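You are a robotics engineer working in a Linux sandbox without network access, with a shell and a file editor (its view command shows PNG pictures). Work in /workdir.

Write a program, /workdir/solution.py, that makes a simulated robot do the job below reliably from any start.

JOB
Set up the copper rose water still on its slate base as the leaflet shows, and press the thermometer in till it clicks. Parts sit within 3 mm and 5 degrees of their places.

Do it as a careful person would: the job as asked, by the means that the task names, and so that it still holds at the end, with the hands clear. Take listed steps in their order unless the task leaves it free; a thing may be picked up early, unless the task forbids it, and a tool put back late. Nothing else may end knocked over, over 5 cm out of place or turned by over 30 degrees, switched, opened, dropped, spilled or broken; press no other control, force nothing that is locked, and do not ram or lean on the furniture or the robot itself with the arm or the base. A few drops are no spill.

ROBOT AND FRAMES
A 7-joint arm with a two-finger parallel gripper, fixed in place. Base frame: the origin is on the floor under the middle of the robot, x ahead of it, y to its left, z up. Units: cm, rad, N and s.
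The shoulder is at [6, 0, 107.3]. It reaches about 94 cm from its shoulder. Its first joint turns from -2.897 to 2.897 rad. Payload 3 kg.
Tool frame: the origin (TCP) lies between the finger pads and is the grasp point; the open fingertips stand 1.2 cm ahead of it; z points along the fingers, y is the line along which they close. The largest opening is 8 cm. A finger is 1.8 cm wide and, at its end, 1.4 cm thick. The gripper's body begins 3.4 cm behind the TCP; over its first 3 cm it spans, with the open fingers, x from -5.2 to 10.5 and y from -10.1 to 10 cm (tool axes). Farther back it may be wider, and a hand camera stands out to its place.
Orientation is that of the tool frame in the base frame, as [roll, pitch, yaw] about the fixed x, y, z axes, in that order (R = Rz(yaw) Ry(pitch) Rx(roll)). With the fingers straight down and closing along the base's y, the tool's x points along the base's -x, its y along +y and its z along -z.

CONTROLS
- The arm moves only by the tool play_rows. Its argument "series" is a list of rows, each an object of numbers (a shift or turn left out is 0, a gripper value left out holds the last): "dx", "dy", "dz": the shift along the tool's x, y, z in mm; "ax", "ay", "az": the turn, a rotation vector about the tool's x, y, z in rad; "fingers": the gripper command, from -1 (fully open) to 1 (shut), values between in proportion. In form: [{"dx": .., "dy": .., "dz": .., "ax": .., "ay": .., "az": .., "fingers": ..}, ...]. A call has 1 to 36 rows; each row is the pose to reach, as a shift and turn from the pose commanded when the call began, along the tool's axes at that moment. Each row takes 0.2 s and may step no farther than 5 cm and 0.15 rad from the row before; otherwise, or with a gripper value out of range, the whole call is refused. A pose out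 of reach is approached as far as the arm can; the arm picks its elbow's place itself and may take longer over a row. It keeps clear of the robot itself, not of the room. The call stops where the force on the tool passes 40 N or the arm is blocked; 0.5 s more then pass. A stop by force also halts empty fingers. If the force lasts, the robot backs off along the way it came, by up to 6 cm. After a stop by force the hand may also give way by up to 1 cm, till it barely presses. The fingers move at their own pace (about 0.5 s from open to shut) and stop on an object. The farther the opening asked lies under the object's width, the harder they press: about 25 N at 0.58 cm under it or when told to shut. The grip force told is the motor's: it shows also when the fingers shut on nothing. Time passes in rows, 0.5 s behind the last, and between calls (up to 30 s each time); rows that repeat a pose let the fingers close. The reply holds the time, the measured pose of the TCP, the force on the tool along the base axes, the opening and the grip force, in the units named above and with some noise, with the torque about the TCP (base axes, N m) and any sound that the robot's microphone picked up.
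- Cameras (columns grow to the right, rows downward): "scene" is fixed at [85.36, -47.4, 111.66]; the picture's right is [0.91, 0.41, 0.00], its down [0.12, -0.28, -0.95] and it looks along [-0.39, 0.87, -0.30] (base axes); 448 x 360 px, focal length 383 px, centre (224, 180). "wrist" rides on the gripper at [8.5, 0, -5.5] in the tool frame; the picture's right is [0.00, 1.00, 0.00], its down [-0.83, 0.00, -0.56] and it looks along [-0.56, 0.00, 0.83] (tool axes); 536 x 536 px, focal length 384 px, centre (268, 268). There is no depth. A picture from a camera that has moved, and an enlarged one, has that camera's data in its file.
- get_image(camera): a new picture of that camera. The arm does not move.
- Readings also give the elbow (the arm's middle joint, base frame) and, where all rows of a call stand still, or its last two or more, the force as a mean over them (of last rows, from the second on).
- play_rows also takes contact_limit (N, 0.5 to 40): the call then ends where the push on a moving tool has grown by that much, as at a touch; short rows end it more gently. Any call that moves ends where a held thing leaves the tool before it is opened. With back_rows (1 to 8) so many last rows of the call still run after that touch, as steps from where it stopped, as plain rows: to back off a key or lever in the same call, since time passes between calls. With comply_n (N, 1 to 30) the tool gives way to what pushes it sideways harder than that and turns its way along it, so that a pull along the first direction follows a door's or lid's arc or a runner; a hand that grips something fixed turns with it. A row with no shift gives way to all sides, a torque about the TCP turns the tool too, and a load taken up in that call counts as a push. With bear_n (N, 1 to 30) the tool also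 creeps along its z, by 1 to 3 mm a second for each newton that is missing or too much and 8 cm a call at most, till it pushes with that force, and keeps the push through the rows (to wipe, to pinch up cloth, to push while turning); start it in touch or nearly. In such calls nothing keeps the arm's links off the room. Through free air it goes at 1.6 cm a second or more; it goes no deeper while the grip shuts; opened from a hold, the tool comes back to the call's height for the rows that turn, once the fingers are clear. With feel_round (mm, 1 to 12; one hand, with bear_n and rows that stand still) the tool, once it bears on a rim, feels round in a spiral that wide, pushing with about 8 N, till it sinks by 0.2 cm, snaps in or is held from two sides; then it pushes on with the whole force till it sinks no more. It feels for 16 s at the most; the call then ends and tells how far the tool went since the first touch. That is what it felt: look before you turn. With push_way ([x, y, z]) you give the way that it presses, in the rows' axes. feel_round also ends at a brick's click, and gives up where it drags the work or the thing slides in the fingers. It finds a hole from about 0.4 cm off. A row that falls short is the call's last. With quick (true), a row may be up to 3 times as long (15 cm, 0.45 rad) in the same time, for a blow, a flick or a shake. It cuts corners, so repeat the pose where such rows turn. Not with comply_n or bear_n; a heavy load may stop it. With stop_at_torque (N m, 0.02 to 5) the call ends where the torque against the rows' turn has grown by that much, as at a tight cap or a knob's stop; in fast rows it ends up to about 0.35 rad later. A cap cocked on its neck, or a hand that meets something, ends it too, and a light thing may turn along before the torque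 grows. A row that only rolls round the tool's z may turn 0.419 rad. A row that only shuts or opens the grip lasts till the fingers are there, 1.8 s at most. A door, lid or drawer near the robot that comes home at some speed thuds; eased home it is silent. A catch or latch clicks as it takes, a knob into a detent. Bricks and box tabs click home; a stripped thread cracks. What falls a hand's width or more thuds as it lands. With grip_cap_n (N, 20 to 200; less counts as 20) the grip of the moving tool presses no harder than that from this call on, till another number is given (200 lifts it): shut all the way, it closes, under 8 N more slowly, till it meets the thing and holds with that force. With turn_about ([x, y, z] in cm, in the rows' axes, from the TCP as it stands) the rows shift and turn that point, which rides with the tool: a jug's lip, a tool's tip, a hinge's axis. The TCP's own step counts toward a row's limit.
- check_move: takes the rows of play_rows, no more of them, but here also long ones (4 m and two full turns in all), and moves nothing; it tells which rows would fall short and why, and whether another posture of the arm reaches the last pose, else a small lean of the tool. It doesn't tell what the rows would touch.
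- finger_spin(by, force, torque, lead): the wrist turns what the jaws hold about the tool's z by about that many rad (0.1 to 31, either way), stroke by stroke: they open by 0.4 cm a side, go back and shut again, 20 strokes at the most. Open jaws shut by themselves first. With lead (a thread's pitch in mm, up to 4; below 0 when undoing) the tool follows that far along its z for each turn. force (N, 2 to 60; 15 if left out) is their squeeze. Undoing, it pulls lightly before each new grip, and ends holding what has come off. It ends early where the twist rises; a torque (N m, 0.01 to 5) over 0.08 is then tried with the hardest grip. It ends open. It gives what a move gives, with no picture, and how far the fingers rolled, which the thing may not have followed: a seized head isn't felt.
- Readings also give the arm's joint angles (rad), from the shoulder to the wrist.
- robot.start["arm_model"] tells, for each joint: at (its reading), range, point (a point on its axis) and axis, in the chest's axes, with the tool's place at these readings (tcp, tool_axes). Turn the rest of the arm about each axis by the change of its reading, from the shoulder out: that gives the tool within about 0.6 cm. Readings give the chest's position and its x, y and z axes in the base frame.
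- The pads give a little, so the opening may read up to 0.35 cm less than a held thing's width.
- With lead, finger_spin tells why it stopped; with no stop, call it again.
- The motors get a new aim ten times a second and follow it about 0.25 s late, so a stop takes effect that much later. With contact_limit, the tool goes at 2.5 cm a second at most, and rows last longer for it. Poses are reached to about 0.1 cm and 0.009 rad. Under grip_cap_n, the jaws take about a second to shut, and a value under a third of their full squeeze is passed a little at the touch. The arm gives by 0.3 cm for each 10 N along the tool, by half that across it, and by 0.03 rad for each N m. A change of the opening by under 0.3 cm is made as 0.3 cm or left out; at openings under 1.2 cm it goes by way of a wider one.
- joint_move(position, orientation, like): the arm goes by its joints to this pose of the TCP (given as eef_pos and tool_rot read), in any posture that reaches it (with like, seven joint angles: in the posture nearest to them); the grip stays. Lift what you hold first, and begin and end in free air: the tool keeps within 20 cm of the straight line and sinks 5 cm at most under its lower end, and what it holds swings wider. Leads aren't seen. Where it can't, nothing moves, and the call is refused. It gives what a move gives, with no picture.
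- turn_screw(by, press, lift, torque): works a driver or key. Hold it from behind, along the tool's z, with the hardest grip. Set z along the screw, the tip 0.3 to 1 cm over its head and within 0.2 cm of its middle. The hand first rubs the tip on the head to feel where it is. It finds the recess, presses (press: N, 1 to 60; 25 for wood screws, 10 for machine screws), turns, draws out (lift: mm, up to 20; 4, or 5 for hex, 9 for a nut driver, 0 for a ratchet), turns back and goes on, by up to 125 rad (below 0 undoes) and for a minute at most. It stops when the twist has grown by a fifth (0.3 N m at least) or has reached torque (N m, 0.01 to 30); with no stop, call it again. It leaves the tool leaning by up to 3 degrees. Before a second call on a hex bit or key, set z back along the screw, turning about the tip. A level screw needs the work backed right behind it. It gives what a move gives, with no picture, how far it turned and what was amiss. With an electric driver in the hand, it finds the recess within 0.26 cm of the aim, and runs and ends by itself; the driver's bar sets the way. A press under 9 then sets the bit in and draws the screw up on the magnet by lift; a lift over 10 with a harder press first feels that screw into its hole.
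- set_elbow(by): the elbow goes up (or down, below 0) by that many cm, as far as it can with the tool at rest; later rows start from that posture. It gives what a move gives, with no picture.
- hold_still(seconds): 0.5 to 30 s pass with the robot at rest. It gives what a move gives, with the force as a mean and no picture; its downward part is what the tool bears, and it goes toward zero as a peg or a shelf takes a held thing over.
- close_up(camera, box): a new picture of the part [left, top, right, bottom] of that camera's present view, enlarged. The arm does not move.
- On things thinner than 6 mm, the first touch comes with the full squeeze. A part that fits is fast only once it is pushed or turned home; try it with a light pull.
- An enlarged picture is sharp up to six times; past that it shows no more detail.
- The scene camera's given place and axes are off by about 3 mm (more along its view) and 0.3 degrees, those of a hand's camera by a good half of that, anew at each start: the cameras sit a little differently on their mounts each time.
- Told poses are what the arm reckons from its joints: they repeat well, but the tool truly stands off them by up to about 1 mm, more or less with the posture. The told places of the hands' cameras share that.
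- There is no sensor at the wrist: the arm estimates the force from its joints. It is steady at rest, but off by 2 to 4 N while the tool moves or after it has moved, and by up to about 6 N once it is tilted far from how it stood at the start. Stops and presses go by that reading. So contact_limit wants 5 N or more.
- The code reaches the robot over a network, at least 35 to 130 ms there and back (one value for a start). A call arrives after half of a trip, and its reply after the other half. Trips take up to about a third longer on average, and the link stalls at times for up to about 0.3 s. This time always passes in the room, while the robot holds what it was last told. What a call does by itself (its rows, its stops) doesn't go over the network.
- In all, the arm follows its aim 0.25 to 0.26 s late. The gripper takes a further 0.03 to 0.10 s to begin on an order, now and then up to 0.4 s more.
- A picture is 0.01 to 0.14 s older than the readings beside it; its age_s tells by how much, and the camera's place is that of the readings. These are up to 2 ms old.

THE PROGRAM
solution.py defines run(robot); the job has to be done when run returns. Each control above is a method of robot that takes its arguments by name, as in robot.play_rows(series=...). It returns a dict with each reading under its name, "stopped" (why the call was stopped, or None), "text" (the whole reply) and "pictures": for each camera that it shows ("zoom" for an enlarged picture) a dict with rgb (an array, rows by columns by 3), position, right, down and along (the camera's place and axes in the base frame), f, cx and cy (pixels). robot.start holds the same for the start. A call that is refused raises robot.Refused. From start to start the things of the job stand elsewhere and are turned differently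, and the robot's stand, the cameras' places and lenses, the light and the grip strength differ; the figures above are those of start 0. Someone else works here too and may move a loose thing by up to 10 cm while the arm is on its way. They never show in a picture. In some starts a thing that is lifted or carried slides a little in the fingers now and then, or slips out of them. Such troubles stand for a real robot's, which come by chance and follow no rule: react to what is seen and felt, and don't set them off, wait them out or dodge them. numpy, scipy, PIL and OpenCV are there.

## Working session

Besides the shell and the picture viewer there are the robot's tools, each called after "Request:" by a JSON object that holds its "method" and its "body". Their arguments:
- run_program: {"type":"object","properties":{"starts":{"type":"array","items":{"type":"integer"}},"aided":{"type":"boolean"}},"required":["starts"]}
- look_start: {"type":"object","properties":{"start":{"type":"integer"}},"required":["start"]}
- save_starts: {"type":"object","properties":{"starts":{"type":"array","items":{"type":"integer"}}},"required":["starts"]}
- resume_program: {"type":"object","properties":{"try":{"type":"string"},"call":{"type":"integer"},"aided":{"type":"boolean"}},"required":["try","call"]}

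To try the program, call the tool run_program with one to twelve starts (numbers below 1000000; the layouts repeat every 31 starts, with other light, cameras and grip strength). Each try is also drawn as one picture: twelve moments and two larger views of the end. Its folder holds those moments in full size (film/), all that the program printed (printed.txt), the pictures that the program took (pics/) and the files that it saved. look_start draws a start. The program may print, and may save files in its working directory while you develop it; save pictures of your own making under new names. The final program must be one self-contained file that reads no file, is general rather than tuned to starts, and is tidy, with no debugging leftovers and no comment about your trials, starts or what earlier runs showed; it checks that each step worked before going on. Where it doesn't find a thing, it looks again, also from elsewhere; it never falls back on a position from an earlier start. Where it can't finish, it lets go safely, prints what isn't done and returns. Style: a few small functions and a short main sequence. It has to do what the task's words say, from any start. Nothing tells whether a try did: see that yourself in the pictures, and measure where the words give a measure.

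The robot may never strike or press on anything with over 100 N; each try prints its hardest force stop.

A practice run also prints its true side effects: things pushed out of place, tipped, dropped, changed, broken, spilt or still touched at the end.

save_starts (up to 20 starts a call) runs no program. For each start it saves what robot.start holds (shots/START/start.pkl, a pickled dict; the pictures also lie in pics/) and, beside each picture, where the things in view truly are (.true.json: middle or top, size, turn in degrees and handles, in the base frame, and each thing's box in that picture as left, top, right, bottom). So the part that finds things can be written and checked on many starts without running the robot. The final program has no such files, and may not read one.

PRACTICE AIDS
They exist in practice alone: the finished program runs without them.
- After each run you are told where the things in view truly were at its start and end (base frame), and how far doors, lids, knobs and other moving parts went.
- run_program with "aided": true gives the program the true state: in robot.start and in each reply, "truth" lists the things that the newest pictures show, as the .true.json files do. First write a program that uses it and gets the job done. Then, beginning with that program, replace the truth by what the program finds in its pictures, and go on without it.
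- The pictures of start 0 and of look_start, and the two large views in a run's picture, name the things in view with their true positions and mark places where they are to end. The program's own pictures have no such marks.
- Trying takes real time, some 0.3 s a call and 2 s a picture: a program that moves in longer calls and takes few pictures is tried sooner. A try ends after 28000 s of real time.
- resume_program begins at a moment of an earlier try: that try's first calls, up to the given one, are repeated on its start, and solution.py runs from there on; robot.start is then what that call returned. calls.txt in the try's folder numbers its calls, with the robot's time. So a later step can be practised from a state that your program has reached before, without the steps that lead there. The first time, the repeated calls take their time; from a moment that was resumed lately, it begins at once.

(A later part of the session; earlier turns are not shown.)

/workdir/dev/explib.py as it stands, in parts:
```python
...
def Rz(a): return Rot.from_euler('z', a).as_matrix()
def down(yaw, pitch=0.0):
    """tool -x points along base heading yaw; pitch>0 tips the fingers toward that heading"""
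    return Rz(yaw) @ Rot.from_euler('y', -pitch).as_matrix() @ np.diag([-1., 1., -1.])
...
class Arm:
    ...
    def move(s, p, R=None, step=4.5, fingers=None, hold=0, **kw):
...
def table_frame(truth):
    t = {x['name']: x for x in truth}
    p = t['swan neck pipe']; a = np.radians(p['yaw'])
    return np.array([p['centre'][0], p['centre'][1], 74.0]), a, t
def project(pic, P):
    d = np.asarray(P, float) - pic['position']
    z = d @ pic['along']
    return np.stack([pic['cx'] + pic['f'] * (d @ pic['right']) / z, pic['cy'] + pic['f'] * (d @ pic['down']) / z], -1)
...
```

View /workdir/pics/m.png

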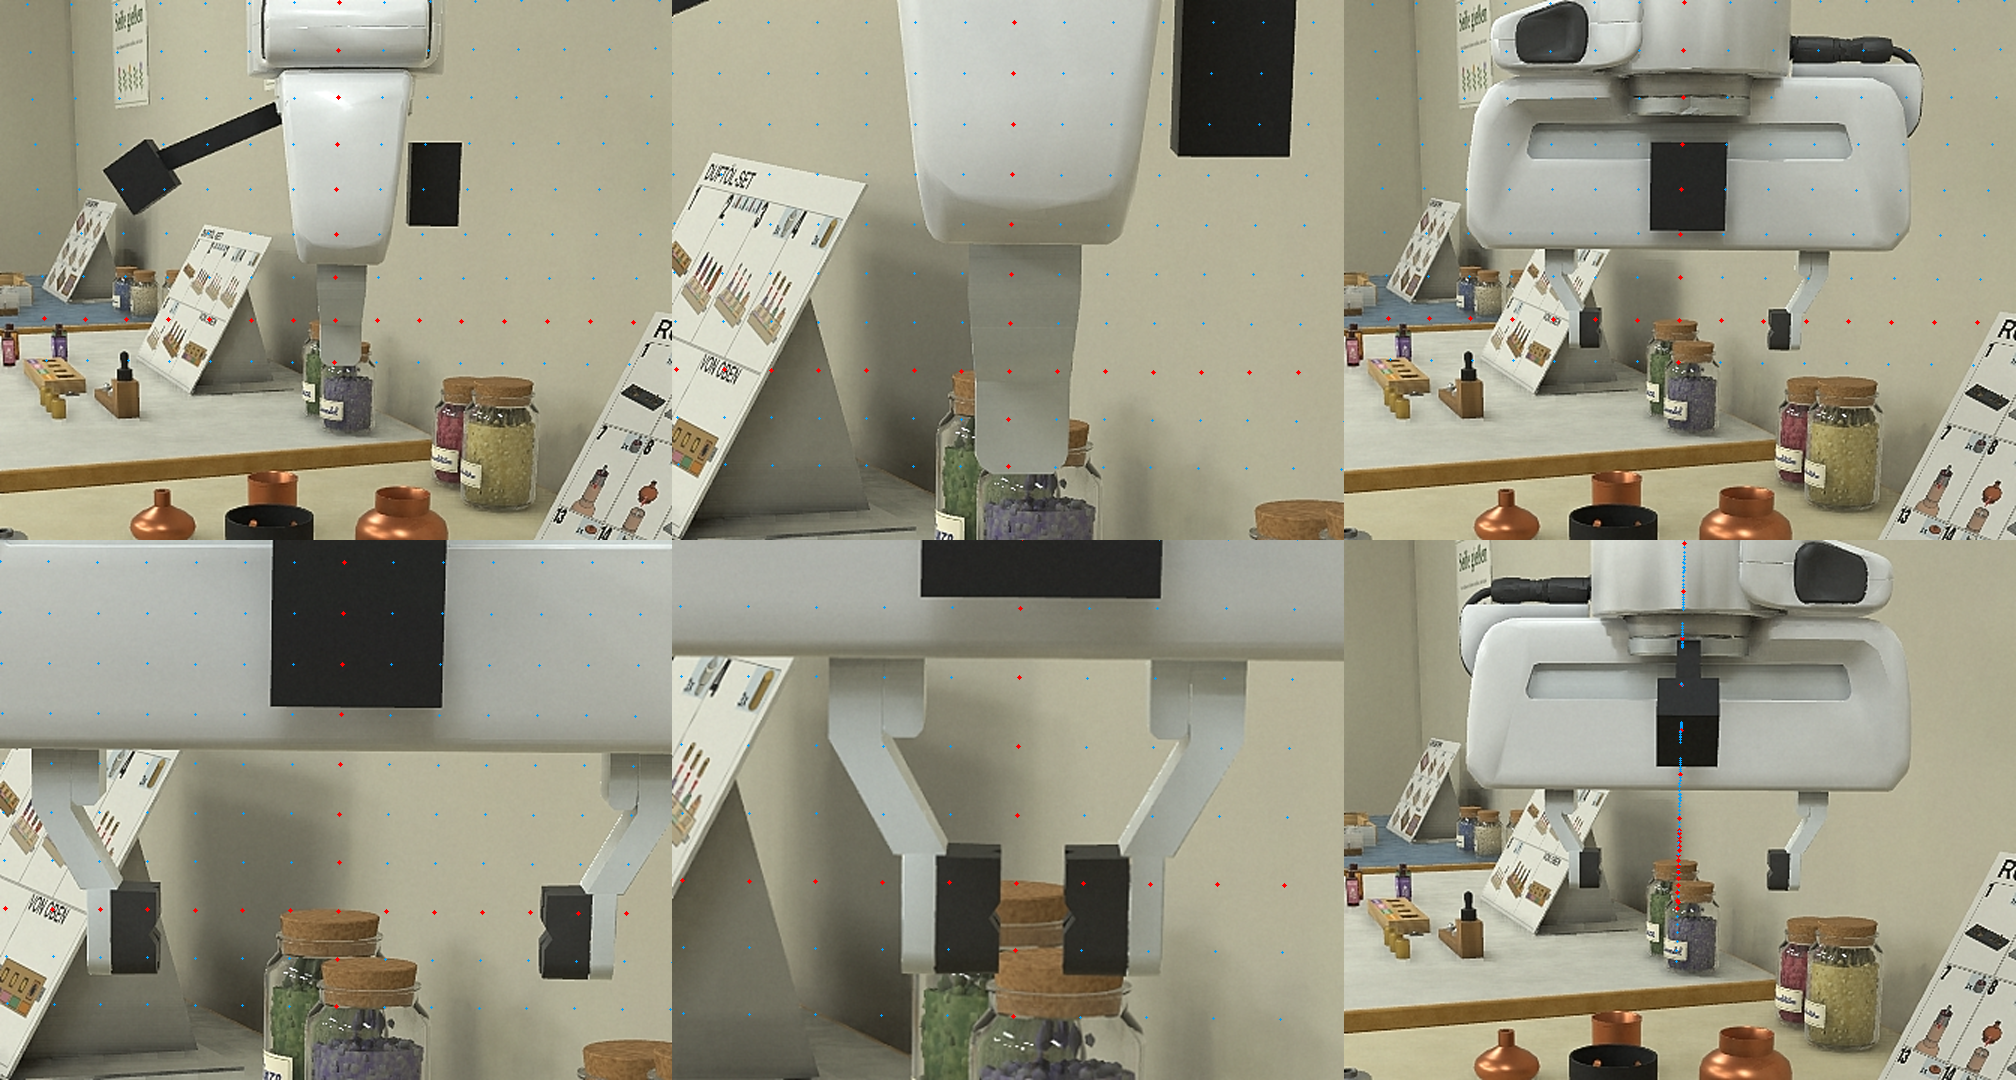

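```bash
cd /workdir
cat > dev/e4.py <<'E'
G = {'spirit burner':(2.2,0,4.7),'wick holder':(2.1,0,2.1),'stove ring':(5.8,4.25,.3),'copper boiler':(7.2,0,5.6),'sieve plate':(1.7,0,1.1),
'copper column':(5.0,0,5.5),'petal basket':(5.3,0,1.1),'copper helmet':(5.9,0,1.9),'rose water bottle':(4.3,0,3.7),'steel funnel':(4.0,0,4.2),
'tripod':(12.0,3.85,.4),'cooler pot':(7.0,3.8,.3),'cooling coil':(10.6,0,1.5),'cooler lid':(2.1,0,2.2),'swan neck pipe':(7.2,0,1.5),'dial thermometer':(2.6,0,3.0)}
def handpts(w):
    P=[[x,y,-3.4] for x in (-2.3,0,2.3) for y in np.linspace(-10.2,10.2,15)]+[[x,y,-4.3] for x in (-5.2,) for y in (-1.7,1.7)]+[[x,y,-4.8] for x in (8,10.8) for y in (-1.3,1.3)]
    P+=[[x,s*(w/2+t),z] for x in (-.9,.9) for s in (-1,1) for t,z in ((0,1.2),(1.4,1.2),(2.6,-2.3))]
    return np.array(P)
def run(robot):
    o, a, t = table_frame(robot.start['truth'])
    A = Arm(robot)
    sc = robot.start['pictures']['scene']
    T = lambda x, y, z: o + Rz(a) @ np.array([x, y, z])
    out = {}
    for n, (gz, off, w) in G.items():
        t = {x['name']: x for x in A.o['truth']}
        x = t[n]; c = np.array(x['centre']); c[2] = x['foot_top_z'][0]
        if n == 'tripod': c[:2] -= 0.47 * (Rz(np.radians(x['yaw'])) @ [0, 1, 0])[:2]
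        if n == 'swan neck pipe': c[:2] = T(0.9, 0, 0)[:2]
        obs = np.array([[*y['centre'][:2], max(y['size'][:2])/2, y['foot_top_z'][1]] for m, y in t.items() if m not in (n, 'swan neck pipe')] + [[*T(k,0,0)[:2],1.2,82.3] for k in range(-8,9,2) if n != 'swan neck pipe'] + [[*T(k,-6,0)[:2],2,77] for k in range(-5,10,2) if n != 'wick holder'])
        az = np.arctan2(c[1], c[0] - 6); best = None
        ds = np.arange(-1.5, 1.6, 0.1)
        if n == 'swan neck pipe': ds = [a - az + (np.pi if a - az < -1.7 else 0)]
        if n == 'tripod': ds = [d for d in [(np.radians(x['yaw']) + k*2*np.pi/3 - az + np.pi) % (2*np.pi) - np.pi for k in range(3)] if abs(d) < 1.3]
        for d in ds:
            R = down(az + d); p = c + [0, 0, gz] - off * R[:, 1]
            Q = p + handpts(w + 2) @ R.T
            cl = np.hypot(np.maximum(0, np.linalg.norm(Q[:, None, :2] - obs[:, :2], axis=2) - obs[:, 2]), np.maximum(0, Q[:, None, 2] - obs[:, 3])).min()
            s = min(cl, 1.5) - 0.1 * abs(d)
            if best is None or s > best[0]: best = (s, cl, p, R)
        _, cl, p, R = best
        op = 1 - (w + 2) / 4
        A.move([*A.cp[:2], 103]); A.move([*p[:2], 100], R, fingers=max(-1, op)); A.move(p + [0,0,5], hold=1)
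        pre = robot.get_image(camera='wrist')['pictures']['wrist']
        A.move(p, step=1, hold=1)
        A.move(p, fingers=1, hold=5, grip_cap_n=20); gw = A.o['grip_width'], A.o['grip_force']
        g0 = robot.get_image(camera='wrist')['pictures']['wrist']
        A.move(p + [0, 0, 3], step=1); A.move([*p[:2], 103], hold=2); f = A.o['mean force']
        P = np.array([32, -50, sc['position'][2] + gz/2])
        hd = np.arctan2(*(P - sc['position'])[1::-1]) - np.pi/2
        if off: hd += 0
        shots = []
        for Rr in (down(hd), down(hd) @ Rot.from_euler('x', 0.6).as_matrix()):
            A.move(P, Rr, hold=2)
            cen = A.p + A.R @ [0, off, gz - x['size'][2]/2]
            u, v = project(sc, cen); h = max(38, sc['f'] * max(x['size'][0]*0.6, x['size'][2]*0.72) / ((cen - sc['position']) @ sc['along']))
            y0 = int(max(0, v - h*.8))
            shots.append((robot.close_up(camera='scene', box=[int(u-h), y0, int(u+h), int(y0+h*1.6)])['pictures']['zoom'], A.p.copy(), A.R.copy()))
        g1 = robot.get_image(camera='wrist')['pictures']['wrist']
        A.move([*p[:2], 103], R); A.move(p + [0, 0, 3], hold=1); A.move(p, step=0.6, hold=2)
        A.move(p, fingers=max(-1, op), hold=4); A.move(p + [0, 0, 4], step=1); A.move([*p[:2], 103])
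        y = {x['name']: x for x in robot.get_image(camera='scene')['truth']}[n]
        print(n[-8:], 'cl %.1f' % cl, gw, 'fz', f[2], np.array(y['centre']) - x['centre'], y['tilt'], x['yaw'] - y['yaw'])
        out[n] = dict(shots=shots, pre=pre, g0=g0, g1=g1, gz=gz, off=off)
    pickle.dump(out, open('out.pkl', 'wb'))
E
cat dev/explib.py dev/e4.py > solution.py
```

```text
(no output)
```

Request:
{"method": "run_program", "body": {"starts": [18], "aided": true}}

```text
start 18: the program ran to its end; ended at 510 s after 336 calls; force stops 0; side effects: none; picture: runs/007_start18/film.png
truly, at the start (base frame, cm): spirit burner middle [34.3, 42.0, 75.6], turned 138.0 degrees; wick holder middle [40.3, 8.5, 77.7], turned -90.0 degrees; stove ring middle [58.5, 27.5, 77.3], turned -85.0 degrees; copper boiler middle [73.1, 27.9, 77.8], turned -65.0 degrees; sieve plate middle [74.1, 5.5, 74.9], turned 114.0 degrees; copper column middle [64.3, 43.6, 77.1], turned -15.0 degrees; petal basket middle [43.8, 21.6, 76.8], turned -49.0 degrees; copper helmet middle [51.1, 41.6, 77.1], turned -168.0 degrees; rose water bottle middle [64.4, -30.3, 77.4], turned 46.0 degrees; steel funnel middle [45.6, -10.5, 76.0], turned -22.0 degrees; tripod middle [51.4, -38.1, 80.2], turned -28.0 degrees; cooler pot middle [72.0, -6.9, 77.9], turned 18.0 degrees; cooling coil middle [38.9, -30.9, 79.7], turned 151.0 degrees; cooler lid middle [58.7, -21.3, 75.1], turned 1.0 degrees; swan neck pipe middle [46.3, 4.0, 78.5], turned -90.0 degrees; dial thermometer middle [46.5, -27.9, 75.3], turned -180.0 degrees
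truly, at the end (base frame, cm): spirit burner middle [34.3, 42.0, 75.6], turned 137.0 degrees; wick holder middle [40.3, 8.5, 77.7], turned -96.0 degrees; stove ring middle [58.6, 27.4, 77.3], turned -85.0 degrees; copper boiler middle [71.6, 21.4, 77.8], turned -55.0 degrees; sieve plate middle [74.1, 5.5, 74.9], turned 114.0 degrees; copper column middle [64.4, 43.6, 77.1], turned -16.0 degrees; petal basket middle [43.9, 21.6, 76.8], turned -53.0 degrees; copper helmet middle [51.1, 41.6, 77.1], turned -160.0 degrees; rose water bottle middle [64.4, -30.3, 77.4], turned 46.0 degrees; steel funnel middle [45.6, -10.5, 76.1], turned -21.0 degrees; tripod middle [51.4, -38.1, 80.2], turned -27.0 degrees; cooler pot middle [72.0, -7.0, 77.9], turned 18.0 degrees; cooling coil middle [38.8, -30.9, 79.7], turned 151.0 degrees; cooler lid middle [58.8, -21.4, 75.1], turned 1.0 degrees; swan neck pipe middle [46.3, 4.1, 78.5], turned -90.0 degrees; dial thermometer middle [46.5, -28.0, 75.3], turned -175.0 degrees
t burner cl 4.2 (4.6, 20.3) fz -0.75 [0. 0. 0.] 0 1.0
k holder cl 0.5 (1.97, 18.0) fz 0.46 [0. 0. 0.] 0 6.0
ove ring cl 4.0 (0.36, 19.9) fz 0.34 [ 0.1 -0.1  0. ] 0 0.0
r boiler cl 5.4 (0.0, 29.3) fz 0.25 [-1.5 -6.5  0. ] 0 -10.0
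ve plate cl 2.1 (1.03, 18.3) fz 0.11 [0. 0. 0.] 0 0.0
r column cl 3.9 (5.65, 20.3) fz -0.05 [0.1 0.  0. ] 0 1.0
l basket cl 1.9 (1.0, 21.8) fz -0.56 [0.1 0.  0. ] 0 4.0
r helmet cl 3.0 (1.71, 20.4) fz -0.28 [0. 0. 0.] 0 -8.0
r bottle cl 1.8 (3.62, 19.6) fz -0.39 [0. 0. 0.] 0 0.0
l funnel cl 1.9 (4.1, 20.2) fz -0.73 [0.  0.  0.1] 0 -1.0
tripod cl 5.9 (0.45, 20.6) fz -0.76 [0. 0. 0.] 0 -1.0
oler pot cl 9.3 (0.44, 20.1) fz -2.15 [ 0.  -0.1  0. ] 0 0.0
ing coil cl 5.1 (1.55, 20.5) fz -0.71 [-0.1  0.   0. ] 0 0.0
oler lid cl 3.6 (2.29, 20.9) fz -0.38 [ 0.1 -0.1  0. ] 0 0.0
eck pipe cl 3.7 (1.5, 19.9) fz -0.95 [0.  0.1 0. ] 0 0.0
rmometer cl 1.0 (2.91, 19.8) fz -0.17 [ 0.  -0.1  0. ] 0 -5.0
```

```bash
cd /workdir
cat > /tmp/g.py <<'E'
exec(open('dev/explib.py').read())
import cv2
out=pickle.load(open('runs/007_start18/out.pkl','rb'))
N=list(out)
ims=[]
for n in N:
    for k in (0,):
        z,p,R=out[n]['shots'][k]
        im=cv2.resize(z['rgb'],(500,400),interpolation=cv2.INTER_CUBIC); ims.append(im)
cv2.imwrite('pics/m.png',np.vstack([np.hstack(ims[i:i+4]) for i in range(0,16,4)])[:,:,::-1])
ims=[cv2.resize(out[n]['g1' if n!='copper boiler' else 'pre']['rgb'],(400,400),interpolation=cv2.INTER_AREA) for n in N]
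cv2.imwrite('pics/m2.png',np.vstack([np.hstack(ims[i:i+4]) for i in range(0,16,4)])[:,:,::-1])
E
python3 /tmp/g.py
```

```text
(no output)
```

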